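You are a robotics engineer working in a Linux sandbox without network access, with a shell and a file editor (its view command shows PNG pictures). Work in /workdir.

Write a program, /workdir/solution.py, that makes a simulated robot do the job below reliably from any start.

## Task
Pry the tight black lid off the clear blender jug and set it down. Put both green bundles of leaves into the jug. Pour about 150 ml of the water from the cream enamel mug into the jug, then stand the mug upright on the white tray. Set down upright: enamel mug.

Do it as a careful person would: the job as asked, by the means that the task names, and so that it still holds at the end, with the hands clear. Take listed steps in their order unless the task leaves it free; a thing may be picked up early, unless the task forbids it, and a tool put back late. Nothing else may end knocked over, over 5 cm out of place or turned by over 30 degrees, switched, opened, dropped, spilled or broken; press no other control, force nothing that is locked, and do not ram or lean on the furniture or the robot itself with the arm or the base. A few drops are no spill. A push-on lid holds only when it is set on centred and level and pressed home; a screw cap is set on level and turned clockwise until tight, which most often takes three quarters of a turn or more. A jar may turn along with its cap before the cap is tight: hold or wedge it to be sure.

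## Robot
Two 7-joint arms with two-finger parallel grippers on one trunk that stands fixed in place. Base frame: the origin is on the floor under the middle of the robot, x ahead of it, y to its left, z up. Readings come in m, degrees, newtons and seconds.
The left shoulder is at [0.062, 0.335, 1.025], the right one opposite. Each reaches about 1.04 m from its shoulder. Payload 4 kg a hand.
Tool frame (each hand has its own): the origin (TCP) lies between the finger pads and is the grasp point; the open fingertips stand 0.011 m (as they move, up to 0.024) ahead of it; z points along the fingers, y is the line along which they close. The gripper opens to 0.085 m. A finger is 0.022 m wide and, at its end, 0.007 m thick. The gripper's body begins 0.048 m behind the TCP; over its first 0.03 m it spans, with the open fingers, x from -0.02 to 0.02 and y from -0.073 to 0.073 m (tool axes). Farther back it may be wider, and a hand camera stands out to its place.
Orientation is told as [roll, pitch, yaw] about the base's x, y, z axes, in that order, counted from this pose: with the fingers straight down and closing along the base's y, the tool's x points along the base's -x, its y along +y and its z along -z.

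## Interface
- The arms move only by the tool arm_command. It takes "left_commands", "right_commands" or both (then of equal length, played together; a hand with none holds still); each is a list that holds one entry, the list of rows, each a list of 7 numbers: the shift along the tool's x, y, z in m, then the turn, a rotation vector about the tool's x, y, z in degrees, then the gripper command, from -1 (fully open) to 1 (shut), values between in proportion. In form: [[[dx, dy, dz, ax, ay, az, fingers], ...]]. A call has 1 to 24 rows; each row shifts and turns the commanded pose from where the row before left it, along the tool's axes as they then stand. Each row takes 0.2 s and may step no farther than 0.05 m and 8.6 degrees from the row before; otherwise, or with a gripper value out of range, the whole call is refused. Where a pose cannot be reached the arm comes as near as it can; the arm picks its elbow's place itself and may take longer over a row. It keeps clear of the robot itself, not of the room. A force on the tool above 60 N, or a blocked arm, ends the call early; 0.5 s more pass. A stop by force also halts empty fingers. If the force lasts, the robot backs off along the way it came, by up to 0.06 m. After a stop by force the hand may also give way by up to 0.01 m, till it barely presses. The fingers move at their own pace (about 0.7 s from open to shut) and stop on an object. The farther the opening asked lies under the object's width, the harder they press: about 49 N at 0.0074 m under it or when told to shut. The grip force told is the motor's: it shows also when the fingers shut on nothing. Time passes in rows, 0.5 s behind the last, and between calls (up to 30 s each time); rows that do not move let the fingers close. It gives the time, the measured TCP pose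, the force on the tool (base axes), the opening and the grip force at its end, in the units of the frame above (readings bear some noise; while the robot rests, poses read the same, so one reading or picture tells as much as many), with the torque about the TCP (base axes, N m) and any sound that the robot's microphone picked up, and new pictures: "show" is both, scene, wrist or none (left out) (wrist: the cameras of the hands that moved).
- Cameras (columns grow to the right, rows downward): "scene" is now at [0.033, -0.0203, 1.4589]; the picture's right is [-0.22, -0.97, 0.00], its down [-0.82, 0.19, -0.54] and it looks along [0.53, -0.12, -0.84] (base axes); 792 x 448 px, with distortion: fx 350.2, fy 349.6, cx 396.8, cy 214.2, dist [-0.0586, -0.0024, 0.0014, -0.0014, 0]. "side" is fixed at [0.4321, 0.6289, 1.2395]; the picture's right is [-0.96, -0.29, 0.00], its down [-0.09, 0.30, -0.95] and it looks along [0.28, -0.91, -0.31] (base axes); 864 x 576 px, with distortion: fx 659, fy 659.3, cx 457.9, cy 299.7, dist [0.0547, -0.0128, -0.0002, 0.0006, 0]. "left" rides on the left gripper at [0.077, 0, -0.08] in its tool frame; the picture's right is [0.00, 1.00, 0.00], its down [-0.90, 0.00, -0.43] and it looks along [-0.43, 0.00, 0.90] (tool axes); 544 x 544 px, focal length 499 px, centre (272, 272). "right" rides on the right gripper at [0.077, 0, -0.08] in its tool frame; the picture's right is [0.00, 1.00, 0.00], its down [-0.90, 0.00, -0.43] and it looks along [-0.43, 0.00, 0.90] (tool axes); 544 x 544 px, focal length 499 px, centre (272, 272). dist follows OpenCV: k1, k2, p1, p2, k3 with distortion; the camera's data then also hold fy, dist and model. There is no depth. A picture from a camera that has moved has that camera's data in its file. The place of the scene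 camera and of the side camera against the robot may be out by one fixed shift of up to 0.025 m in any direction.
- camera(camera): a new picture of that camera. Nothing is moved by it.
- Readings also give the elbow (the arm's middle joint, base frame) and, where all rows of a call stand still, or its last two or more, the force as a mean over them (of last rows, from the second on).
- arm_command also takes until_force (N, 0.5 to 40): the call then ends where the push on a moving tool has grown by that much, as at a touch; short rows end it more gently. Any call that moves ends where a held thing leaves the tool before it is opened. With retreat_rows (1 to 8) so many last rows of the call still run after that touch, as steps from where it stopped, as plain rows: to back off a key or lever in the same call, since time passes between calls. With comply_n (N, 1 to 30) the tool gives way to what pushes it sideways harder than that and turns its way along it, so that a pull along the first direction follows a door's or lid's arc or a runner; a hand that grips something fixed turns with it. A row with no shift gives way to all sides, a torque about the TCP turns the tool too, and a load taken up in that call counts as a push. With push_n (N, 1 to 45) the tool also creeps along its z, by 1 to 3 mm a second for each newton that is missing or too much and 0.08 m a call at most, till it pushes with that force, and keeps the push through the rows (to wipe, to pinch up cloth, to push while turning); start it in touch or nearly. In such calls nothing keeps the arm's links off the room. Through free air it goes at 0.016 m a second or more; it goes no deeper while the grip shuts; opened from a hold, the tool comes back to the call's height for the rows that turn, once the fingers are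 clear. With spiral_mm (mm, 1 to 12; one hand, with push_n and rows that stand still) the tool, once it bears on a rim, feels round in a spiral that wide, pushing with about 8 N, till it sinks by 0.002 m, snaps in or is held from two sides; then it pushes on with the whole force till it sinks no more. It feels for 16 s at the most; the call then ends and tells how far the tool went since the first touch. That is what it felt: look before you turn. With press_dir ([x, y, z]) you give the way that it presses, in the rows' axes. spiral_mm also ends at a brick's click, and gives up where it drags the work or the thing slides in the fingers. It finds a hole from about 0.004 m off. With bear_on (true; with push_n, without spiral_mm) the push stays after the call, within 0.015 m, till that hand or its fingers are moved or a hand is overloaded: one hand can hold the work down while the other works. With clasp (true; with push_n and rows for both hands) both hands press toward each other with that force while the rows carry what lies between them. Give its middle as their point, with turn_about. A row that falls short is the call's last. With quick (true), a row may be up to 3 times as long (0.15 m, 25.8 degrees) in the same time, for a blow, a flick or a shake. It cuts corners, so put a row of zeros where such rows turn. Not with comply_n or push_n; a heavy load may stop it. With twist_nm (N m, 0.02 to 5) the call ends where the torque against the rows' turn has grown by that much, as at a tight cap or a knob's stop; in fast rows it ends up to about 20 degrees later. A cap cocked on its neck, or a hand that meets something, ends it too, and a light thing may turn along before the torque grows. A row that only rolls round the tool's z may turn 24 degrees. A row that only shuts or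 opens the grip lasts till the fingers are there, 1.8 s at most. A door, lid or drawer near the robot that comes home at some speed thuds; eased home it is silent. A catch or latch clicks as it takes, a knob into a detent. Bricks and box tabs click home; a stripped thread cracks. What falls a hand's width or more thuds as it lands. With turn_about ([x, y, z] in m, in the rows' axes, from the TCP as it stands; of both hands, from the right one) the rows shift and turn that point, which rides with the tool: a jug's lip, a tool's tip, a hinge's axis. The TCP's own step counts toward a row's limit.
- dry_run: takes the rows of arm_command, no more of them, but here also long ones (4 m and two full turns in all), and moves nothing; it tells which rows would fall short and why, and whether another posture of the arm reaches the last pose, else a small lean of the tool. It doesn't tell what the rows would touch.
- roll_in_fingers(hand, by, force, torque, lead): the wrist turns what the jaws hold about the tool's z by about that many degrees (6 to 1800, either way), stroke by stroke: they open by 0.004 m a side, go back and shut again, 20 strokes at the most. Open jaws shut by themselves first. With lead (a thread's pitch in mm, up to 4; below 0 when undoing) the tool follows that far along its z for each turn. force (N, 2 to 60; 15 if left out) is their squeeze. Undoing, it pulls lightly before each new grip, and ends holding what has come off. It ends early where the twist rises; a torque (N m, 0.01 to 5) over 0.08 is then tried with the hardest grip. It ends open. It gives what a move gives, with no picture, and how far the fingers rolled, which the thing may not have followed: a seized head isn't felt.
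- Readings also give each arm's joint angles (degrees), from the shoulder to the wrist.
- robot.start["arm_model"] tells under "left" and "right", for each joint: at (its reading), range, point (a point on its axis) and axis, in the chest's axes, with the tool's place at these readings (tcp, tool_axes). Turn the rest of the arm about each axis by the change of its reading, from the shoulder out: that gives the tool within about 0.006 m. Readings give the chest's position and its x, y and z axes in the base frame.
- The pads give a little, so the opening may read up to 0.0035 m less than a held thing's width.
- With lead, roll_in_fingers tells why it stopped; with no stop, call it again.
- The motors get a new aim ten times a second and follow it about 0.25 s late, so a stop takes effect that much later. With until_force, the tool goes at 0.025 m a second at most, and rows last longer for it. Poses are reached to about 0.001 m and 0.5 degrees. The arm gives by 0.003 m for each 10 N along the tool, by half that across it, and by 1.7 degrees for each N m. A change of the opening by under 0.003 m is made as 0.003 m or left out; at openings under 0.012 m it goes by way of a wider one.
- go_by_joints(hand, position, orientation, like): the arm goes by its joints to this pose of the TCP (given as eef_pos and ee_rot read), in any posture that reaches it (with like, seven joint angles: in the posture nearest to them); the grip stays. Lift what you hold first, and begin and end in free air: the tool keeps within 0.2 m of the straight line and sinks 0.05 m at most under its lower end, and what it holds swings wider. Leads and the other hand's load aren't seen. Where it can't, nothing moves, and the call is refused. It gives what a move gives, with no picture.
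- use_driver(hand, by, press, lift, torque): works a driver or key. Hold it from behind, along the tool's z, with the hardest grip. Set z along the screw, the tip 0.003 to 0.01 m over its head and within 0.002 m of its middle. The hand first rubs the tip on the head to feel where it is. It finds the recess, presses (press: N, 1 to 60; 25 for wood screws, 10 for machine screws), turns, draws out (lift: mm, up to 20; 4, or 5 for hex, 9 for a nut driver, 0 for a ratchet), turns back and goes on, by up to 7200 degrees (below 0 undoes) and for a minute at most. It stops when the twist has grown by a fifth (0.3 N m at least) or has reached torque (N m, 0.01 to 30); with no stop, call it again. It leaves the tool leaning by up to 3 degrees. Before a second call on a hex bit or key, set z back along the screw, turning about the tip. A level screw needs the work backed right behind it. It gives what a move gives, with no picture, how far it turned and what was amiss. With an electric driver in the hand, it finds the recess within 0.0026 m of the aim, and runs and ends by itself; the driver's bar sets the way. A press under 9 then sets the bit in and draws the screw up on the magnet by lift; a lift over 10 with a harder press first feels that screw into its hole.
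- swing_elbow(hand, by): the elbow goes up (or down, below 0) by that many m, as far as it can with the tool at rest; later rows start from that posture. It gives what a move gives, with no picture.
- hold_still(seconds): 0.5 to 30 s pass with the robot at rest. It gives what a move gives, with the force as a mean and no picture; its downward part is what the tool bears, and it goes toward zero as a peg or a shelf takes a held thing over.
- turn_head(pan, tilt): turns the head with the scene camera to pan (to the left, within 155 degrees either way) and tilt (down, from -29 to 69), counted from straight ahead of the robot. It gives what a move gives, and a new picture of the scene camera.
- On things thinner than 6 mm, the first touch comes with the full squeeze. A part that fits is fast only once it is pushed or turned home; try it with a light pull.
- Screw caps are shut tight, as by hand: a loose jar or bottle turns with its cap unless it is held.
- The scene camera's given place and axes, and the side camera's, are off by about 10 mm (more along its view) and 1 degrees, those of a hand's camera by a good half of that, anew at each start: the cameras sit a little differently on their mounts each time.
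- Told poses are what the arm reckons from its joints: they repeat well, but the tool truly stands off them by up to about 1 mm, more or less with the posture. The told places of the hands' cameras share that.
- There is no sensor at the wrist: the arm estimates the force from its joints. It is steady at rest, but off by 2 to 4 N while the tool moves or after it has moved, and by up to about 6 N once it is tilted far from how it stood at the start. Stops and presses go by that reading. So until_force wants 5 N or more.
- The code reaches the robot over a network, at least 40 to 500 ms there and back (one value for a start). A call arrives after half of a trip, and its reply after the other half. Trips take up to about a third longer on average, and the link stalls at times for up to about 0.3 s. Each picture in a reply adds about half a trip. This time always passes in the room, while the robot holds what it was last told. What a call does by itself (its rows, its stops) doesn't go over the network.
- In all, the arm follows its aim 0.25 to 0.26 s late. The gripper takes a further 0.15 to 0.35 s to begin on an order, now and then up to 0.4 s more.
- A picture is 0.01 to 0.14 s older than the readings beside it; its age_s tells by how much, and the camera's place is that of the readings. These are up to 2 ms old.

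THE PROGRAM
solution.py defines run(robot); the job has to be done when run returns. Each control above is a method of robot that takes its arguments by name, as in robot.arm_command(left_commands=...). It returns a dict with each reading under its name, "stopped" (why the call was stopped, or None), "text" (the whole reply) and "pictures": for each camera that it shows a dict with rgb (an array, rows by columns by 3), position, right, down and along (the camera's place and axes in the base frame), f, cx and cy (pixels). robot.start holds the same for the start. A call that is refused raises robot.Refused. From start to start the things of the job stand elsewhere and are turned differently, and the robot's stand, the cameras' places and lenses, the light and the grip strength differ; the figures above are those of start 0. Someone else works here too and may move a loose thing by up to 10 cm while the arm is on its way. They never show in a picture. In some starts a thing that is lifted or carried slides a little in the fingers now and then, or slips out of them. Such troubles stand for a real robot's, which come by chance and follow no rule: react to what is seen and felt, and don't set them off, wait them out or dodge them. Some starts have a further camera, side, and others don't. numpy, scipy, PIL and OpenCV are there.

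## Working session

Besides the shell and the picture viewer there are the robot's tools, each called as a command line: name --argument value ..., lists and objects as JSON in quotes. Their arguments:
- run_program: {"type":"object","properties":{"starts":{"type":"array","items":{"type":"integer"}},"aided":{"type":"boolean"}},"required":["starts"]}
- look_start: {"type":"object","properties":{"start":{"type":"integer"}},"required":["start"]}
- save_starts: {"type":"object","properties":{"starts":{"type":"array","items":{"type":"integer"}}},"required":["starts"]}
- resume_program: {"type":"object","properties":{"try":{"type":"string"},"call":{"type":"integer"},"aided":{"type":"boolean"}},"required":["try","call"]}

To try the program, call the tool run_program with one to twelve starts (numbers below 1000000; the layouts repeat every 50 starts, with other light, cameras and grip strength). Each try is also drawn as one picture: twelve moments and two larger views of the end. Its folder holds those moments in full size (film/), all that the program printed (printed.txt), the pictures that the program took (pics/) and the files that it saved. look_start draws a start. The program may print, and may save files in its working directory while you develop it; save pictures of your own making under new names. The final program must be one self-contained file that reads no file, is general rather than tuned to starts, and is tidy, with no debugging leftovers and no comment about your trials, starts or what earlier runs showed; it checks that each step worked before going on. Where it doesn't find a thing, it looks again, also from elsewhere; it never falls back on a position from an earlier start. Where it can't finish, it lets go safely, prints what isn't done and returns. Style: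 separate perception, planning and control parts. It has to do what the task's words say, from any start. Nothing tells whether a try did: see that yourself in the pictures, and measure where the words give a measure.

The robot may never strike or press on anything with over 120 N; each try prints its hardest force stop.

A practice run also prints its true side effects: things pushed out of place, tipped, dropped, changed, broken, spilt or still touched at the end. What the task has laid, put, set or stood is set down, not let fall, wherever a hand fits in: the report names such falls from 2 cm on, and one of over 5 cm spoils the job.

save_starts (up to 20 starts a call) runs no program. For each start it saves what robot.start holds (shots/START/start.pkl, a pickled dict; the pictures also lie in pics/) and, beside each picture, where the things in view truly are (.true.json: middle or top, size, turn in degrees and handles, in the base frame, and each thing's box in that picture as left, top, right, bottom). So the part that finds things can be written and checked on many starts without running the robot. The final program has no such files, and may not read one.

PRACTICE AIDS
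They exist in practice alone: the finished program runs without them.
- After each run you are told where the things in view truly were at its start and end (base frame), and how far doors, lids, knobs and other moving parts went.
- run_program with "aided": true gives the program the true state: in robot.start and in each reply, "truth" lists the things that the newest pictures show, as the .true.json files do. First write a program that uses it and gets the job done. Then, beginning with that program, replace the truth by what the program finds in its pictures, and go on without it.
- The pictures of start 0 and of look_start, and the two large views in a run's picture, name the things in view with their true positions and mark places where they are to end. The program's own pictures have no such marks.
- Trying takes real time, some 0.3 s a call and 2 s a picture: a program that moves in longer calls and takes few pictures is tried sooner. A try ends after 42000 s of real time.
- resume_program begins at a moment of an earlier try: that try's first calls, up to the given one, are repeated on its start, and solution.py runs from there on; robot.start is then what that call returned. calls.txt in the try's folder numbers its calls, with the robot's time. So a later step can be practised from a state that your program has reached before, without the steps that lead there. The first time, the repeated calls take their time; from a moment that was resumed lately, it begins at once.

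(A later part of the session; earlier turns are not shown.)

```bash
cd /workdir && cat src/f_ctrl.py src/g_base.py
```

```text
# ======================================================================================
# Control
# ======================================================================================

SQUEEZE_PER_METRE = 4500.0


class Link:
    """The robot's calls, its newest readings and the sounds that it has heard."""

    def __init__(self, robot):
        self.robot, self.readings, self.sounds = robot, robot.start, []

    def call(self, name, **arguments):
        try:
            reply = getattr(self.robot, name)(**arguments)
        except self.robot.Refused as refusal:
            raise Refused(f"{name} was refused: {refusal}") from None
        if "left_eef_pos" in reply:
            self.readings = reply
        if reply.get("heard"):
            self.sounds.append(str(reply["heard"]))
        return reply

    def wait(self, seconds):
        self.call("hold_still", seconds=seconds)


class Hand:
    """One arm with its gripper and camera. It keeps track of the commanded pose, its aim."""

    LEVEL_DOWN = np.diag([-1.0, 1.0, -1.0])        # the tool's axes at roll = pitch = yaw = 0

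    def __init__(self, link, side):
        self.link, self.side = link, side
        self.arm = Arm(link.readings["arm_model"][side], np.array(link.readings["chest position"]))
        self.aim, self.opening = self.pose, FULL_OPENING
        self.mount_error = np.eye(4)
        self.load, self.held = None, None          # what it holds, and that thing's pose in the tool
        self.way_out = None                        # where to draw back to from among the things

    def read(self, name):
        return np.array(self.link.readings[f"{self.side}_{name}"], float)

    @property
    def pose(self):
        axes = Rotation.from_euler("xyz", self.read("ee_rot"), degrees=True).as_matrix()
        return make_pose(self.read("eef_pos"), axes @ self.LEVEL_DOWN)

    @property
    def joints(self):
        return self.read("joint angles")

    @property
    def gap(self):
        return float(self.read("finger_gap"))

    @property
    def squeeze(self):
        return float(self.read("grip_force"))

    def take(self, load, pose):
        self.load, self.held = load, np.linalg.inv(self.pose) @ pose

    def picture(self):
        return self.link.call("camera", camera=self.side)["pictures"][self.side]

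    def view(self):
        return View(self.picture(), self.mount_error)

    def send(self, steps, **options):
        """Play rows of six numbers. Returns whether a touch that was asked for ended them."""
        fingers = float(np.clip(1 - 2 * self.opening / FULL_OPENING, -1, 1))
        rows = [[*map(float, step), fingers] for step in steps]
        reply = self.link.call("arm_command", **{f"{self.side}_commands": [rows]}, **options)
        stop = reply["stopped"]
        short = any("out of reach" in key for key in reply)
        if stop or short:
            self.aim = self.pose
        if stop and "left the tool" in stop:
            raise Slipped("it slipped out of the fingers")
        if short or (stop and "as was asked" not in stop):
            raise Failed(stop or f"the {self.side} arm fell short of a pose")
        return bool(stop)

    def move(self, *keys, step=0.03, turn_step=6.0, **options):
        """Go straight from key pose to key pose; step and turn_step, per row, set the pace."""
        poses = densify(np.array([self.aim, *keys]), step, turn_step)
        changes = np.linalg.inv(poses[:-1]) @ poses[1:]
        steps = np.column_stack([changes[:, :3, 3],
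                                 Rotation.from_matrix(changes[:, :3, :3]).as_rotvec(degrees=True)])
        for first in range(0, len(steps), 24):
            self.aim = poses[min(first + 24, len(steps))]
            if self.send(steps[first:first + 24], **options):
                return True
        return False

    def settle(self, pose):
        """In free air, take out what the tool stands off this pose."""
        distance, angle = separation(self.pose, pose)
        if distance > 0.0012 or angle > 0.8:
            self.aim = self.pose
            self.move(pose, step=0.01, turn_step=3)
        self.aim = pose

    def set_opening(self, opening):
        self.opening = opening
        self.send([np.zeros(6)])

    def go_by_joints(self, route, pose):
        """Follow a route of postures to a pose."""
        for joints in route[1:-1]:
            self.hop(joints, self.arm.forward(joints)[2])
        self.hop(route[-1], pose)

    def hop(self, joints, pose):
        """Go to a posture; the way is halved while it is long or bent, or the robot refuses it."""
        way = np.linspace(self.joints, joints, 9)
        tools, swing = self.arm.forward(way)[2], np.abs(way[-1] - way[0]).max()
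        if swing < 90 and tools[:, 2, 3].min() > tools[[0, -1], 2, 3].min() - 0.03:
            angles = Rotation.from_matrix(pose[:3, :3] @ self.LEVEL_DOWN).as_euler("xyz", degrees=True)
            try:
                stop = self.link.call("go_by_joints", hand=self.side, position=pose[:3, 3].tolist(),
                                      orientation=angles.tolist(), like=joints.tolist())["stopped"]
            except Refused:
                if swing < 20:
                    return self.move(pose)
            else:
                self.aim = self.pose if stop else pose
                if stop:
                    raise (Slipped if "left the tool" in stop else Failed)(stop)
                return
        self.hop(way[4], tools[4])
        self.hop(joints, pose)

    def feel_way(self, *keys):
        """Move among the things; a touch ends the step."""
        if self.move(*keys, step=0.005, turn_step=2, until_force=9):
            raise Failed(f"the {self.side} hand touched something on its way")

    def shut_on(self, load, pose, width, tolerance=0.005):
        self.set_opening(max(width - 0.012, 0))
        if abs(self.gap - width) > tolerance or self.squeeze < 15:
            raise Failed(f"the fingers did not close on the {load}")
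        self.take(load, pose)

    def squeeze_gently(self, force):
        """Close in the smallest steps until a soft thing is felt, then hold it with this force."""
        while self.squeeze < 2.5:
            if self.opening < 0.022:
                raise Failed("the fingers closed on nothing")
            self.set_opening(self.opening - 0.0032)
        if self.squeeze < force - 2:
            opening = self.opening - (force - self.squeeze) / SQUEEZE_PER_METRE
            self.set_opening(opening + 0.0035)
            self.set_opening(opening)

    def lower_to_touch(self, drop):
        """Lower a held thing until it rests; it is expected to after this drop."""
        level = self.aim[2, 3] - drop
        if drop > 0.008:
            self.move(shifted(self.aim, (0.006 - drop) * UP), step=0.004, until_force=6)
        for _ in range(4):
            before = self.aim[2, 3]
            if not self.move(shifted(self.aim, -0.03 * UP), step=0.0014, until_force=5):
                break
            if self.aim[2, 3] < level + 0.002 or self.aim[2, 3] > before - 0.002:
                return
        raise Failed("nothing was felt under the held thing")

    def let_go(self, opening):
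        self.load, self.held = None, None
        self.set_opening(min(opening, FULL_OPENING))

    def draw_back(self):
        way_out, self.way_out = self.way_out, None
        if way_out is not None:
            self.move(way_out, step=0.012, turn_step=3)


class Workspace:
    """The two hands and the world's model: going places and finding things."""

    def __init__(self, robot):
        self.link = Link(robot)
        self.left, self.right = Hand(self.link, "left"), Hand(self.link, "right")
        self.world = World()
        self.random = np.random.default_rng(0)

    # ---- going places ----

    def other_arm(self, hand):
        other = self.left if hand is self.right else self.right
        return other.arm.solids(other.joints, other.gap)

    def balls(self, hand):
        """The hand as it is, with what it holds."""
        load = {"lid": LID_BALLS, "mug": MUG_BALLS, "bundle": BUNDLE_BALLS}.get(hand.load)
        return np.vstack([hand_balls(hand.gap)] + ([] if load is None else [carried(load, hand.held)]))

    def travel(self, hand, plans, what):
        """Go through free air to the start of the first plan that has a way there."""
        hand.draw_back()
        solids = self.world.solids() + BODY + self.other_arm(hand)
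        for plan in itertools.islice(plans, 6):
            route = find_route(hand.arm, hand.joints, plan.first, self.balls(hand), solids, self.random)
            if route:
                hand.go_by_joints(route, plan.keys[0])
                return plan
        raise Failed(f"the {hand.side} arm has no way to {what}")

    def reach(self, hand, options, what, without=(), from_here=False):
        """Choose one of the options and, unless it starts from here, go to its start."""
        solids = self.world.solids(*without) + BODY + self.other_arm(hand)
        plans = search(hand.arm, hand.joints, options, self.balls(hand), solids, from_here)
        plan = next(plans, None) if from_here else self.travel(hand, plans, what)
        if plan is None:
            raise Failed(f"the {hand.side} arm has no way to {what}")
        return plan

    def park(self, hand):
        """Take the hand out to its side, where its camera sees only the floor."""
        side = 1 if hand is self.left else -1
        pose = make_pose([0.24, 0.9 * side, 1.08], tool_axes(72 * side, 45))
        if separation(hand.pose, pose)[0] > 0.02:
            self.reach(hand, [Option([pose])], "its resting place")

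    def calibrate(self, hand):
        self.park(hand)
        shots = []
        for opening in (0.025, 0.06, FULL_OPENING):
            hand.set_opening(opening)
            shots.append((hand.picture(), hand.pose, hand.gap))
        hand.mount_error = fit_mount_error(shots)

    # ---- finding things ----

    def look(self, hand, target, distances, dips, azimuth=None):
        hand.draw_back()
        if not hand.load and hand.opening < FULL_OPENING:
            hand.set_opening(FULL_OPENING)
        self.reach(hand, look_options(target, distances, dips, azimuth), "a place to look from")
        return hand.view()

    def overview(self, pan=-5):
        """The head's view of the whole counter, with free hands out of the way."""
        for hand in (self.left, self.right):
            if not hand.load:
                self.park(hand)
        return View(self.link.call("turn_head", pan=pan, tilt=42)["pictures"]["scene"])

    def locate(self, name, near, spot, inspect):
        """Inspect the place where a thing should be; failing that, spot it anew from the head."""
        for pan, dips in ((-5, (85, 75, 65, 55)), (8, (70, 60, 80, 50)), (-18, (55, 45, 65))):
            for fresh in ([False, True] if near is not None else [True]):
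                near = spot(self.overview(pan)) if fresh else near
                found = None if near is None else inspect(near, dips)
                if found is not None:
                    return found
            near = None
        raise Failed(f"the {name} was not found")

    @property
    def counter(self):
        """The middle of the counter's free part, and its half size."""
        return (self.world.front + 0.22, self.world.oven_side + 0.55), (0.21, 0.58)

    def with_handle(self, hand, vessel, view, foot):
        """A vessel's pose, with more looks from the side until its handle is beyond doubt."""
        sightings = [(view, foot)]
        for azimuth in (0, -45, 45, None):
            yaw, lead = find_handle(vessel, sightings)
            if lead > 0.35:
                return standing_pose(foot, yaw)
            if azimuth is not None:
                middle = foot + 0.7 * vessel.height * UP
                sightings.append((self.look(hand, middle, (0.36, 0.42), (50, 60), azimuth), foot))
        return None

    def locate_room(self):
        view = self.overview()
        self.world.front = find_counter_front(view)
        self.world.oven_side = find_oven_side(view, self.world.front) + 0.04
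        middle, half = self.counter
        tray, _ = find_tray(view, middle, half)
        box, _ = find_box(view, (middle[0], 0.4), (0.15, 0.3))
        self.world.mug = make_pose(at_height(spot_mug(view, middle, half)[0], COUNTER_Z))
        self.world.jug = make_pose(at_height(self.spot_jug(view), COUNTER_Z))
        self.world.tray = standing_pose(at_height(tray, TRAY_FLOOR_Z), tray[2])

        corner = np.array([self.world.front + 0.25, self.world.oven_side + 0.2, COUNTER_Z])
        view = self.look(self.right, corner, (0.58, 0.64), (55, 60), -15)
        self.world.front = find_counter_front(view)
        self.world.oven_side = find_oven_side(view, self.world.front)
        box, _ = find_box(self.look(self.left, at_height(box, BOX_TOP_Z), (0.45, 0.5), (70, 60, 50)),
                          box, (0.06, 0.06))
        self.world.box = standing_pose(at_height(box, COUNTER_Z), box[2])

    def locate_tray(self):
        def inspect(near, dips):
            view = self.look(self.left, at_height(near, COUNTER_Z), (0.52, 0.58, 0.46), np.array(dips) - 10)
            place, clarity = find_tray(view, near, (0.12, 0.12))
            return standing_pose(at_height(place, TRAY_FLOOR_Z), place[2]) if clarity > 0.3 else None

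        self.world.tray = self.locate("tray", self.world.tray[:3, 3],
                                      lambda view: find_tray(view, *self.counter)[0], inspect)

    def spot_jug(self, view):
        middle, half = self.counter
        if self.world.lid_on:
            return find_lid(view, at_height(middle, COUNTER_Z + JUG.height), half)[0]
        return find_rim(view, JUG, at_height(middle, COUNTER_Z), half)[0]

    def sight_jug(self, view, near, span):
        """The jug's foot if it shows clearly in this view, else None."""
        if self.world.lid_on:
            place, clarity = find_lid(view, near + JUG.height * UP, (span, span))
            return self.world.on_surface(place) if clarity > 0.33 else None
        place, clarity = find_rim(view, JUG, near, (span, span))
        return self.world.on_surface(place) if clarity > 0.22 else None

    def locate_jug(self):
        def inspect(near, dips):
            near = self.world.on_surface(near)
            self.world.jug = make_pose(near, self.world.jug[:3, :3])
            view = self.look(self.right, near + (JUG.height + 0.015) * UP, (0.27, 0.23, 0.32), dips)
            foot = self.sight_jug(view, near, 0.12)
            return None if foot is None else self.with_handle(self.right, JUG, view, foot)

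        self.world.jug = self.locate("jug", self.world.jug[:3, 3], self.spot_jug, inspect)

    def locate_mug(self):
        def inspect(near, dips):
            near = self.world.on_surface(near)
            self.world.mug = make_pose(near, self.world.mug[:3, :3])
            view = self.look(self.left, near + MUG.height * UP, (0.26, 0.22, 0.32), dips)
            foot, clarity = find_rim(view, MUG, near, (0.12, 0.12))
            return self.with_handle(self.left, MUG, view, foot) if clarity > 0.45 else None

        self.world.mug = self.locate("mug", self.world.mug[:3, 3],
                                     lambda view: spot_mug(view, *self.counter)[0], inspect)

    def sight_bundles(self, view, near, half):
        """The poses of the bundles that lie about; what shows through the jug doesn't count."""
        height = self.world.on_surface(near)[2] + BUNDLE_R
        places = find_bundles(view, at_height(near, height), half, self.world.jug)
        return [standing_pose(self.world.on_surface(place) + BUNDLE_R * UP, place[2]) for place in places]

    def locate_bundles(self, hand):
        def middle_of(poses):
            close = [pose[:3, 3] for pose in poses if distance_2d(pose[:3, 3], poses[0][:3, 3]) < 0.12]
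            return np.mean(close, axis=0) if close else None

        def inspect(near, dips):
            view = self.look(hand, near, (0.3, 0.26, 0.36), dips)
            poses = self.sight_bundles(view, near, (0.2, 0.2))
            return poses or None

        self.world.bundles = self.locate("bundle", middle_of(self.world.bundles),
                                         lambda view: middle_of(self.sight_bundles(view, *self.counter)), inspect)
```

```bash
cd /workdir && cat src/h_job.py
```

```text
# ======================================================================================
# The job
# ======================================================================================

def first(plans):
    return next(iter(plans), None)


class Job(Workspace):
    """The steps of the job. Each starts from what is in hand, so it can be tried again."""

    def __init__(self, robot):
        super().__init__(robot)
        self.home = None               # where the jug belongs, once the robot has moved it
        self.loaded = []               # for each bundle in the jug, the azimuth it was put in at
        self.water_at_start = None

    def survey(self):
        for hand in (self.right, self.left):
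            self.calibrate(hand)
        self.locate_room()
        self.locate_jug()
        self.world.surveyed = True
        self.locate_mug()
        self.park(self.right)
        self.locate_tray()
        self.locate_bundles(self.left)

    @staticmethod
    def confirm(name, found, expected):
        """How far a thing is seen off its expected place, if that is little enough to go on."""
        if found is None or distance_2d(found, expected) > 0.012:
            raise Failed(f"the {name} is not where it was")
        return at_height(found - expected, 0)

    # ---- moving the jug ----

    def carry_plans(self, world, targets, others=()):
        grips, opening = ((knob_grips(world.seated_lid), KNOB_OPENING) if world.lid_on
                          else (rim_grips(world.jug), RIM_OPENING))
        solids = world.solids("jug") + BODY + list(others)
        for target in targets:
            yield from search(self.right.arm, self.right.joints, carry_options(world, grips, opening, target),
                              hand_balls(opening), solids)

    def carry_jug(self, plans):
        """Carry the jug low over the counter: by the knob while the lid is on, else by the rim."""
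        hand, world = self.right, self.world
        opening, width = (KNOB_OPENING, 2 * KNOB_R) if world.lid_on else (RIM_OPENING, JUG.wall)
        plan = self.travel(hand, plans, "the jug")
        hand.set_opening(max(opening, 0.06))
        offset = self.confirm("jug", self.sight_jug(hand.view(), world.jug[:3, 3], 0.03), world.jug[:3, 3])
        hover, grip, raised, *onward, _, _ = plan.keys
        hand.set_opening(opening)
        hand.way_out = hover
        hand.move(shifted(hover, offset))
        hand.feel_way(shifted(grip, offset))
        world.jug = shifted(world.jug, offset)
        hand.shut_on("jug", world.jug, width)
        self.home = world.jug if self.home is None else self.home
        self.link.sounds.clear()
        try:
            for key in (shifted(raised, offset), *onward):
                hand.move(key, step=0.008, turn_step=4)
                if world.lid_on and any("pop" in sound for sound in self.link.sounds):
                    return self.lid_came_off()
            hand.lower_to_touch(hand.aim[2, 3] - plan.keys[-2][2, 3])
        finally:
            if hand.load == "jug":
                pose = hand.pose @ hand.held
                world.jug = standing_pose(world.on_surface(pose[:3, 3]), azimuth_of(pose[:3, 0]))
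                hand.way_out = backed_off(hand.pose, 0.07)
        hand.let_go(opening)
        self.locate_jug()

    def workable(self, place):
        """Whether all that is left to do can be done with the jug here, and it can go home."""
        world = replace(self.world, jug=place)
        opened = replace(world, lid_on=False)
        home = self.world.jug if self.home is None else self.home
        return ((not world.lid_on or first(self.pry_plans(world)))
                and (np.allclose(place, home) or first(self.carry_plans(opened, near_home(home))))
                and (len(self.loaded) == 2 or first(self.bundle_plans(opened, self.left)))
                and first(self.mug_plans(opened)))

    def bring_jug(self):
        """Move the jug to where the left hand can work on it, unless it stands there."""
        for place in itertools.islice(work_places(self.world, self.left.arm.shoulder), 40):
            if np.allclose(place, self.world.jug):
                if self.workable(place):
                    return
            elif first(self.carry_plans(self.world, [place])) and self.workable(place):
                self.park(self.left)
                return self.carry_jug(self.carry_plans(self.world, [place], self.other_arm(self.right)))
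        raise Failed("there is no place to work on the jug")

    def return_jug(self):
        if self.home is None:
            return
        self.park(self.left)
        watch = self.watch_jug()
        self.locate_jug()
        self.world.leaves = find_leaves([watch, self.right.view()], self.world.jug)
        for _ in range(3):
            distance, angle = separation(self.world.jug, self.home)
            if distance < 0.025 and angle < 22:
                return
            self.carry_jug(self.carry_plans(self.world, near_home(self.home), self.other_arm(self.right)))
        raise Failed("the jug is not back in its place")

    def watch_jug(self):
        """Have the right hand's camera on the open jug, and take the jug's place from it."""
        for _ in range(2):
            near = self.world.jug[:3, 3]
            view = self.look(self.right, near + JUG.height * UP, (0.36, 0.42, 0.3), (45, 55, 65), 45)
            foot = self.sight_jug(view, near, 0.03)
            if foot is not None and distance_2d(foot, near) < 0.012:
                self.world.jug = make_pose(foot, self.world.jug[:3, :3])
                return view
            self.locate_jug()
        raise Failed("the open jug does not show from the side")

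    def confirm_jug(self):
        near = self.world.jug[:3, 3]
        return self.confirm("jug", self.sight_jug(self.right.view(), near, 0.03), near)

    # ---- the lid ----

    def pry_plans(self, world):
        """Plans for the left hand on the jug's handle; their detail is one for the right on the knob."""
        left, right = self.left, self.right
        for hold in search(left.arm, left.joints, approach(handle_grips(world.jug), 0.07),
                           hand_balls(HANDLE_OPENING), world.solids("jug handle") + BODY):
            solids = world.solids("jug lid", "jug inside") + BODY + left.arm.solids(hold.last, HANDLE_OPENING)
            options = [replace(option, keys=[*option.keys, shifted(option.keys[1], 0.05 * UP)])
                       for option in approach(knob_grips(world.seated_lid), 0.07)]
            pulls = search(right.arm, right.joints, options, hand_balls(KNOB_OPENING), solids)
            pulls = list(itertools.islice(pulls, 6))
            if pulls:
                yield replace(hold, detail=pulls)

    def pry_lid(self):
        """Hold the jug down by its handle and work the lid off by its knob."""
        left, right, world = self.left, self.right, self.world
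        if world.lid_on:
            self.locate_jug()
            self.bring_jug()
        if not world.lid_on:
            return
        self.park(right)
        left.set_opening(HANDLE_OPENING)
        right.set_opening(KNOB_OPENING)
        hold = self.travel(left, self.pry_plans(world), "the jug's handle")
        pull = self.travel(right, iter(hold.detail), "the lid")
        left.way_out, right.way_out = hold.keys[0], pull.keys[0]
        left.feel_way(shifted(hold.keys[1], self.confirm_jug()))
        left.shut_on("handle", world.jug, 2 * JUG.bar_r)
        offset = self.confirm_jug()
        world.jug = shifted(world.jug, offset)
        right.move(shifted(pull.keys[0], offset))
        right.feel_way(shifted(pull.keys[1], offset))
        right.shut_on("jug", world.jug, 2 * KNOB_R)

        self.link.sounds.clear()
        seated, resting = right.aim, right.read("ft_force")[2]
        for rise in np.arange(0.003, 0.05, 0.003):
            right.move(shifted(seated, rise * UP), step=0.0015)
            if any("pop" in sound for sound in self.link.sounds):
                return self.lid_came_off()
            if resting - right.read("ft_force")[2] > 48:
                break
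        right.move(seated, step=0.003)
        raise Failed("the lid did not come off")

    def lid_came_off(self):
        left, right = self.left, self.right
        self.world.lid_on, right.way_out = False, None
        right.load, right.held = "lid", shifted(right.held, JUG.height * right.held[:3, 2])
        clear = self.world.seated_lid[2, 3] + 0.03 - (right.aim @ right.held)[2, 3]
        right.move(shifted(right.aim, max(clear, 0.005) * UP), step=0.006)
        if left.load:
            left.let_go(HANDLE_OPENING)
            left.draw_back()

    def set_lid_down(self):
        hand, world = self.right, self.world
        if hand.load == "lid":
            places = lid_places(world, world.jug if self.home is None else self.home)
            options = placing_options(hand.aim, hand.held, places[:150], 0, (0, -30, 30, -60, 60))
            plan = self.reach(hand, options, "a place for the lid", from_here=True)
            hand.move(*plan.keys[1:-1], step=0.015, turn_step=4)
            hand.lower_to_touch(0.012)
            world.lid, hand.way_out = make_pose(plan.detail), plan.keys[-1]
            hand.let_go(KNOB_OPENING)
            hand.draw_back()
            self.confirm("lid", find_lid(hand.view(), plan.detail, (0.03, 0.03))[0], plan.detail)
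        self.locate_jug()

    # ---- the bundles ----

    def insertions(self, world, hand, held):
        """The first bundle is leant on the far wall, to leave the near side to the second."""
        if self.loaded:
            return insertion_options(world.jug, held, self.loaded[0] + np.array([0, -15, 15]), -0.022, -0.024)
        return insertion_options(world.jug, held, range(-90, 16, 15), 0.024, 0.014)

    def bundle_plans(self, world, hand, others=()):
        """Plans for taking a bundle in a way that lets it be put into the jug."""
        options = [option for bundle in world.bundles for option in fitting_grips(world, bundle)]
        insertable = {}
        for plan in search(hand.arm, hand.joints, options, hand_balls(BUNDLE_OPENING),
                           world.solids("bundles") + BODY + list(others)):
            held = plan.detail[1]
            slant = round(held[0, 0], 2)
            if slant not in insertable:
                insertable[slant] = first(search(hand.arm, plan.last, self.insertions(world, hand, held),
                                                 hand_balls(0.046), world.solids("jug inside") + BODY + list(others)))
            if insertable[slant]:
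                yield plan

    def take_bundle(self, hand):
        world = self.world
        self.locate_bundles(hand)
        hand.set_opening(BUNDLE_OPENING)
        plan = self.travel(hand, self.bundle_plans(world, hand, self.other_arm(hand)), "a bundle")
        (bundle, held), (hover, grip) = plan.detail, plan.keys
        seen = [pose[:3, 3] for pose in self.sight_bundles(hand.view(), bundle[:3, 3], (0.15, 0.15))]
        self.confirm("bundle", min(seen, key=lambda point: distance_2d(point, bundle[:3, 3]), default=None),
                     bundle[:3, 3])
        hand.way_out = hover
        hand.feel_way(grip)
        hand.squeeze_gently(11)
        hand.load, hand.held, hand.way_out = "bundle", held, None
        world.bundles = [pose for pose in world.bundles if pose is not bundle]
        hand.move(shifted(grip, 0.03 * UP), shifted(hover, 0.04 * UP), step=0.012)
        if hand.squeeze < 2.5:
            raise Slipped("the bundle stayed behind")

    def load_bundle(self):
        hand, world = self.left, self.world
        self.watch_jug()
        if hand.load != "bundle":
            self.take_bundle(hand)
        solids = world.solids("jug inside") + BODY + self.other_arm(hand)
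        plan = self.travel(hand, search(hand.arm, hand.joints, self.insertions(world, hand, hand.held),
                                        hand_balls(hand.gap + 0.008), solids), "the jug's mouth")
        above, deep = (shifted(key, offset) for offset in [self.confirm_jug()] for key in plan.keys)
        hand.way_out = above
        hand.move(deep, step=0.005, until_force=6)
        if hand.aim[2, 3] > deep[2, 3] + 0.05:
            raise Failed("the bundle did not go in")
        hand.let_go(hand.gap + 0.008)
        self.loaded.append(plan.detail)
        self.link.wait(0.5)
        hand.draw_back()

    # ---- the water ----

    def mug_plans(self, world, others=()):
        """Plans for taking the mug in a way that lets it be poured from and stood on the tray."""
        arm, fingers = self.left.arm, hand_balls(FULL_OPENING)
        solids = world.solids("mug", "bundles") + BODY + list(others)
        for plan in itertools.islice(search(arm, self.left.joints, mug_grips(world.mug), fingers,
                                            solids + handle_solids(MUG, world.mug)), 12):
            held, start = np.linalg.inv(plan.keys[1]) @ world.mug, shifted(plan.keys[1], 0.02 * UP)
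            balls = np.vstack([fingers, carried(MUG_BALLS, held)])
            pour = first(search(arm, plan.last, pour_options(world.jug, start, held, 78), balls, solids, True))
            if pour and first(search(arm, pour.first, self.mug_placings(world, start, held), balls, solids, True)):
                yield plan

    @staticmethod
    def mug_placings(world, start, held):
        return placing_options(start, held, mug_places(world)[::2], 0.85, (0, 30, -30, 60, -60, 90))

    def take_mug(self):
        hand, world = self.left, self.world
        self.locate_mug()
        hand.set_opening(FULL_OPENING)
        plan = self.travel(hand, self.mug_plans(world, self.other_arm(hand)), "the mug")
        hand.way_out = plan.keys[0]
        hand.settle(plan.keys[0])
        foot, clarity = find_rim(hand.view(), MUG, world.mug[:3, 3], (0.03, 0.03))
        offset = self.confirm("mug", foot if clarity > 0.3 else None, world.mug[:3, 3])
        hand.move(shifted(plan.keys[0], offset))
        hand.feel_way(shifted(plan.keys[1], offset))
        hand.shut_on("mug", shifted(world.mug, offset), 0.079, 0.004)
        hand.way_out, world.mug = None, None
        hand.move(shifted(hand.aim, 0.02 * UP), step=0.005)

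    def measure_water(self):
        """Find how the mug sits in the fingers, and how much is in it."""
        hand = self.left
        self.link.wait(1.5)
        view = hand.view()
        mug, clarity = fit_held_mug(view, hand.pose @ hand.held)
        amount, contrast = find_water(view, mug)
        if clarity < 0.15 or contrast < 0.02:
            raise Failed("the water's level does not show")
        hand.take("mug", mug)
        return amount

    def pour_water(self):
        hand, world = self.left, self.world
        watch = self.watch_jug()
        self.locate_jug()
        world.leaves = find_leaves([watch, self.right.view()], world.jug)
        self.watch_jug()
        if hand.load != "mug":
            self.take_mug()
        amount = self.measure_water()
        self.water_at_start = amount if self.water_at_start is None else self.water_at_start
        to_keep = max(self.water_at_start - WATER_ML, 0)
        plan = self.reach(hand, pour_options(world.jug, hand.aim, hand.held, tilt_keeping(to_keep) + 4),
                          "pour", from_here=True)
        pour, lag = plan.detail, 0.0
        hand.move(*plan.keys[1:3], step=0.015, turn_step=3)
        for reserve in (45, 0, 0, 0):
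            if amount < to_keep + 8:
                break
            pour.point, pour.held = pour.point + self.confirm_jug(), hand.held
            brim, tilt = max(tilt_keeping(amount) - 8, 4), tilt_keeping(to_keep + reserve) + lag
            angles = [*np.arange(0, brim, 4), *np.arange(brim, tilt, 0.6), tilt]
            hand.move(*map(pour.tool_pose, angles))
            self.link.wait(2.5)
            hand.move(*map(pour.tool_pose, np.linspace(tilt, 0, 16)))
            amount = self.measure_water()
            lag = tilt - tilt_keeping(amount)
        print(f"Poured about {self.water_at_start - amount:.0f} ml.")

    def stand_mug(self):
        hand, world = self.left, self.world
        plan = self.reach(hand, self.mug_placings(world, hand.aim, hand.held), "the tray", from_here=True)
        hand.move(*plan.keys[1:-1], step=0.015, turn_step=3)
        hand.lower_to_touch(0.012)
        world.mug, hand.way_out = hand.pose @ hand.held, backed_off(hand.pose, 0.07)
        hand.let_go(FULL_OPENING)
        hand.draw_back()

    def clear_hands(self):
        for hand in (self.left, self.right):
            self.park(hand)

    def recover(self):
        for hand in (self.right, self.left):
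            if hand.load in ("jug", "handle") or (hand.load and hand.squeeze < 2):
                hand.let_go(hand.gap + 0.02)
            if not hand.load and hand.squeeze > 2:
                hand.let_go(hand.gap + 0.02)
            hand.draw_back()

    def attempt(self, step):
        for tries_left in (2, 1, 0):
            try:
                return step()
            except Failed as trouble:
                print(f"{step.__name__}: {trouble}")
                self.recover()
                if not tries_left:
                    raise


def run(robot):
    job = Job(robot)
    for step in (job.survey, job.pry_lid, job.set_lid_down, job.load_bundle, job.load_bundle,
                 job.pour_water, job.stand_mug, job.return_jug, job.clear_hands):
        try:
            job.attempt(step)
        except Failed:
            print("Not done:", step.__name__)
            return
```

```bash
cd /workdir && cat dev/overlay.py dev/aid.py dev/rec.py dev/resume.py dev/lg.sh dev/ds.py
```

```text
# ---------------- development overlay ----------------
import pickle,time,warnings,sys,traceback
warnings.simplefilter('ignore')
np.set_printoptions(precision=4,suppress=True,linewidth=200)
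LOG=open('log.txt','w');REC=[];TRUTH={};ST={'n':0,'job':None,'cpu':time.process_time()}
def log(*a):
    j=ST['job'];t=j.link.readings.get('time_s',0) if j else 0
    print(f"[{ST['n']} t={t:.0f}]",*a,file=LOG,flush=True)
def short(v):
    if isinstance(v,View): return f'view{v.n}'
    if isinstance(v,np.ndarray) and v.shape==(4,4):
        z=v[:3,2];return f'P({v[0,3]:.3f},{v[1,3]:.3f},{v[2,3]:.3f} x@{azimuth_of(v[:3,0]):.0f} z@{azimuth_of(z):.0f}/{-np.degrees(np.arcsin(z[2])):.0f})'
    if isinstance(v,np.ndarray): return str(v) if v.size<10 else f'arr{v.shape}'
    if isinstance(v,(list,tuple)): return '['+', '.join(short(x) for x in v[:6])+']'
    if isinstance(v,(float,np.floating)): return f'{v:.4g}'
    if isinstance(v,Vessel): return 'JUG' if v is JUG else 'MUG'
    if isinstance(v,Pour): return f'pour az{v.azimuth} pt{v.point}'
    if isinstance(v,Plan): return f'plan c={v.cost:.2f} {short(v.keys)} q={v.first.round()} {short(v.detail) if not isinstance(v.detail,list) else ""}'
    if isinstance(v,Hand): return v.side
    return str(v)[:60]
def note(o):
    out=[];nb=0
    for t in o.get('truth') or []:
        k=t['name']
        if not any(w in k for w in('blender jug','blender lid','bundle','enamel','draining')): continue
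        v=np.array([*t.get('centre',t.get('top')),t.get('yaw',0),t.get('tilt',0)],float)
        if 'draining' in k: v[2]=0
        if 'bundle' in k:
            seen=TRUTH.setdefault('bundles',[])
            if not any(np.abs(v[:3]-s[:3]).max()<0.004 for s in seen): out.append(f'bundle {v}');seen.append(v)
            continue
        if k not in TRUTH or np.abs((TRUTH[k]-v)*[1,1,1,.001,.001]).max()>0.0025: out.append(f'{k} {v}');TRUTH[k]=v
    if out: log('   TRUTH',*out)
_call=Link.call
def call(self,name,**a):
    try: r=_call(self,name,**a)
    except Refused as e:
        h=a.get('hand');log('    REFUSED',e,h and self.readings[h+'_joint angles'],h and np.round(a['like']),h and self.readings[h+'_eef_pos'],h and np.round(a['position'],3));raise
    ST['n']+=1;note(r)
    if name=='arm_command':
        s='left' if 'left_commands' in a else 'right';rows=a[s+'_commands'][0]
        if ST.get('verbose',1): log('    ',s[0],len(rows),'p',np.array(r[s+'_eef_pos']),'F',r[s+'_ft_force'],'open %.4f'%((1-rows[0][6])/2*.085),'gap',r[s+'_finger_gap'],r[s+'_grip_force'],r['stopped'] or '',r.get('heard') or '')
    elif r.get('stopped') or r.get('heard'): log('    ',name,r.get('stopped'),r.get('heard'))
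    return r
Link.call=call
_vinit=View.__init__
def vinit(self,picture,mount_error=np.eye(4)):
    _vinit(self,picture,mount_error);self.n=ST['n']
    self.src=(dict(picture,rgb=cv2.imencode('.png',np.asarray(picture['rgb']))[1]),mount_error)
View.__init__=vinit
def pack(v):
    if isinstance(v,View): return ('VIEW',v.n,v.src)
    if isinstance(v,Vessel): return 'JUG' if v is JUG else 'MUG'
    if isinstance(v,(list,tuple)): return [pack(x) for x in v]
    return v
def spy(name):
    f=globals()[name]
    def g(*a,**k):
        r=f(*a,**k);log('  ',name,short(a[:3]),'->',short(r));REC.append((name,pack(a),pack(r),{k:np.copy(v) for k,v in TRUTH.items()}));return r
    globals()[name]=g
for _n in 'find_counter_front find_oven_side find_tray find_box spot_mug find_rim find_lid find_handle find_bundles find_leaves fit_held_mug find_water'.split(): spy(_n)
SNAP=[]
def snapshot(job,name):
    import copy
    hands={h.side:({k:v for k,v in h.__dict__.items() if k not in('link','arm')},h.arm.__dict__) for h in(job.left,job.right)}
    rest={k:v for k,v in job.__dict__.items() if k not in('link','left','right','world')}
    SNAP.append((ST['n'],name,pickle.dumps((hands,job.world.__dict__,rest,TRUTH))))
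def restore(robot,blob):
    hands,world,rest,truth=pickle.loads(blob);TRUTH.update(truth)
    job=Job.__new__(Job);job.link=Link(robot);job.__dict__.update(rest);job.world=World();job.world.__dict__.update(world)
    for side,(d,arm) in hands.items():
        h=Hand.__new__(Hand);h.__dict__.update(d);h.link=job.link;h.arm=Arm.__new__(Arm);h.arm.__dict__.update(arm);setattr(job,side,h)
    ST['job']=job;return job
def spym(cls,name,enter=False):
    f=getattr(cls,name)
    def g(self,*a,**k):
        if enter: log('==',name);snapshot(self,name)
        c=time.process_time();r=f(self,*a,**k)
        if not enter: log(' ',name,short([x for x in a if isinstance(x,(str,Hand,np.ndarray))]),'->',short(r),'cpu %.1f'%(time.process_time()-c))
        return r
    g.__name__=name;setattr(cls,name,g)
for _n in 'survey pry_lid set_lid_down load_bundle pour_water stand_mug return_jug recover carry_jug take_bundle take_mug'.split(): spym(Job,_n,True)
for _n in 'travel workable measure_water'.split(): spym(Job,_n)
_reach=Job.reach
def reach(self,hand,options,what,without=(),from_here=False):
    r=_reach(self,hand,options,what,without,from_here)
    if from_here: log('  reach',what,short(r))
    return r
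Job.reach=reach
_jinit=Job.__init__
def jinit(self,robot):
    _jinit(self,robot);ST['job']=self;note(robot.start)
Job.__init__=jinit
_print=print
def print(*a,**k):
    if 'file' not in k: log('PRINT',*a);_print(f"[{ST['n']}]",*a)
    else: _print(*a,**k)
_run=run
def run(robot):
    try:
        if 'RESUME' in globals():
            ST['n']=RESUME[0];experiment(restore(robot,RESUME[1]))
        else: _run(robot)
    except Exception: print(traceback.format_exc()[-900:])
    pickle.dump(REC,open('rec.pkl','wb'));pickle.dump(SNAP,open('snap.pkl','wb'));log('cpu total',time.process_time()-ST['cpu'])

def things(job,name):
    return [t for t in job.link.readings.get('truth') or [] if name in t['name']]
def aided_world(job,calibrate=False):
    for h in (job.right,job.left):
        job.calibrate(h) if calibrate else job.park(h)
    v=job.overview();w=job.world
    w.front=find_counter_front(v);w.oven_side=find_oven_side(v,w.front)+0.02
    t=things(job,'draining')[0];w.tray=standing_pose(at_height(t.get('top',t.get('centre')),TRAY_FLOOR_Z),t['yaw']+90)
    t=things(job,'blender jug')[0];w.jug=standing_pose(at_height(np.array(t['centre'])-0.0235*heading(t['yaw']),COUNTER_Z),t['yaw'])
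    t=things(job,'enamel')[0];w.mug=standing_pose(at_height(np.array(t['centre'])-0.014*heading(t['yaw']),COUNTER_Z),t['yaw'])
    b=things(job,'wooden tray');b=b[0]['centre'] if b else find_box(v,(w.front+.22,0.4),(0.15,0.3))[0]
    w.box=standing_pose(at_height(b,COUNTER_Z),0)
    w.bundles=[standing_pose(at_height(t['centre'],0.785),t['yaw']-3) for t in sorted(things(job,'bundle'),key=lambda t:t['centre'][2])]
    w.surveyed=True
def safe(f,*a,**k):
    try: return f(*a,**k)
    except Failed as e: log('  !!',e)
import pickle,glob,cv2,numpy as np,sys,importlib.util,warnings
warnings.simplefilter('ignore')
np.set_printoptions(precision=4,suppress=True,linewidth=200)
def load_sol():
    src=''.join(open(f).read() for f in sorted(glob.glob('/workdir/src/[a-z]_*.py')))
    open('/tmp/sol_plain.py','w').write(src)
    sp=importlib.util.spec_from_file_location('sol_plain','/tmp/sol_plain.py');m=importlib.util.module_from_spec(sp);sys.modules['sol_plain']=m;sp.loader.exec_module(m);return m
S=load_sol()
def unpack(v):
    if isinstance(v,tuple) and len(v)==3 and isinstance(v[0],str) and v[0]=='VIEW':
        p,me=v[2];p=dict(p,rgb=cv2.imdecode(p['rgb'],1));w=S.View(p,me);w.n=v[1];w.raw=p['rgb'];return w
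    if isinstance(v,str) and v in('JUG','MUG'): return getattr(S,v)
    if isinstance(v,list): return [unpack(x) for x in v]
    return v
def recs(pat,*names):
    for f in sorted(glob.glob(f'/workdir/runs/{pat}*/rec.pkl')):
        for name,a,r,t in pickle.load(open(f,'rb')):
            if not names or name in names: yield f.split('/')[-2],name,unpack(a),r,t
def crop(view,pts,size=260,margin=20,draw=(),gain=1):
    px=view.project(np.asarray(pts));lo,hi=px.min(0)-margin,px.max(0)+margin;c=(lo+hi)/2;s=size/(hi-lo).max()
    M=np.array([[s,0,size/2-s*c[0]],[0,s,size/2-s*c[1]]])
    im=cv2.warpAffine(np.clip(view.raw*float(gain),0,255).astype(np.uint8)[...,::-1].copy(),M,(size,size),flags=cv2.INTER_CUBIC)
    for P,col in draw:
        for p in view.project(np.asarray(P)): 
            q=M@[*p,1];cv2.circle(im,(int(round(q[0])),int(round(q[1]))),1,col,-1)
    cv2.putText(im,str(view.n),(2,12),0,.45,(0,255,255),1);return im
def sheet(ims,cols,out='/workdir/dev/m1.jpg'):
    ims=list(ims)
    while len(ims)%cols: ims.append(np.zeros_like(ims[0]))
    cv2.imwrite(out,np.vstack([np.hstack(ims[i:i+cols]) for i in range(0,len(ims),cols)]),[1,90])
def axis(t,name='blender jug'):
    v=t[[k for k in t if name in k][0]];d=0.0235 if 'jug' in name else 0.014
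    return v[:2]-d*S.heading(v[3])[:2],v[3]
# usage: resume.py RUN call expfile  -> builds solution.py
import sys,glob,pickle,subprocess
d=glob.glob(f'/workdir/runs/{sys.argv[1]}*')[0];S=pickle.load(open(d+'/snap.pkl','rb'))
if len(sys.argv)<3: print([(n,k) for n,k,_ in S]);sys.exit()
n=int(sys.argv[2]);blob=[b for m,k,b in S if m==n][0]
open('/tmp/res.py','w').write(f'\nRESUME=({n},{blob!r})\n'+open(sys.argv[3]).read())
subprocess.run(['/workdir/build.sh','dev/overlay.py','/tmp/res.py']);print(d.split('/')[-1],n)
#!/bin/bash
# usage: lg.sh rundir from to [v]
f=$(ls -d /workdir/runs/$1* | head -1)/log.txt
awk -v a=$2 -v b=$3 '{n=substr($1,2)+0; if(n>=a&&n<=b) print}' $f | { if [ -z "$4" ]; then grep -vE '\] +[lr] [0-9]+ p '; else cat; fi; } | sed -E 's/ +/ /g; s/0\.([0-9])/.\1/g' | cut -c1-${W:-230}
import pickle,cv2,numpy as np,glob,sys
sys.path.insert(0,'/workdir/dev')
from mont import mont
def load(path):
    D=pickle.load(open(path,'rb'))
    for d in D['data']: d['pic']['rgb']=cv2.imdecode(d['pic']['rgb'],1)
    return D
def bgr(d): return np.ascontiguousarray(d['pic']['rgb'][...,::-1])
def alld(pat='runs/01[234]_*/data.pkl'):
    return {p.split('/')[1][9:]:load(p) for p in sorted(glob.glob(pat))}
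def src(*names):
    return ''.join(open(f).read() for f in sorted(glob.glob('/workdir/src/[a-z]_*.py')) if f.split('/')[-1][0] in names)
def get(D,tag,cam=None):
    return [d for d in D['data'] if d['tag']==tag and cam in(None,d['cam'])]
def toolpose(d,G):
    s=d['cam'];r=d['read']
    return G['make_pose'](r[s+'_eef_pos'],G['Rotation'].from_euler('xyz',r[s+'_ee_rot'],degrees=True).as_matrix()@np.diag([-1.,1,-1]))
def calib(D,G,idx=(1,)):
    return {c:G['fit_mount_error']([(d['pic'],toolpose(d,G),d['read'][c+'_finger_gap']) for i,d in enumerate(get(D,'cal',c)) if i in idx]) for c in('left','right')}
def truths(D):
    T=D['T'];h=lambda a:np.array([np.cos(np.radians(a)),np.sin(np.radians(a))])
    j=T['blender jug'];m=T['enamel cup'];t=T['draining tray']
    J=np.array(T['blender rotor']['centre'][:2]) if 'blender rotor' in T else np.array(T['blender lid']['centre'][:2]) if 'blender lid' in T else np.array(j['centre'][:2])-0.0232*h(j['yaw'])
    return dict(J=J,jy=j['yaw'],M=np.array(m['centre'][:2])-0.014*h(m['yaw']),my=m['yaw'],C=np.array(t.get('top',t.get('centre'))[:2]),ty=t['yaw'],B=[v for k,v in T.items() if 'bundle' in k],tea=np.array(T['tea'] if 'tea' in T else T['pandan tea box']['centre']))
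```

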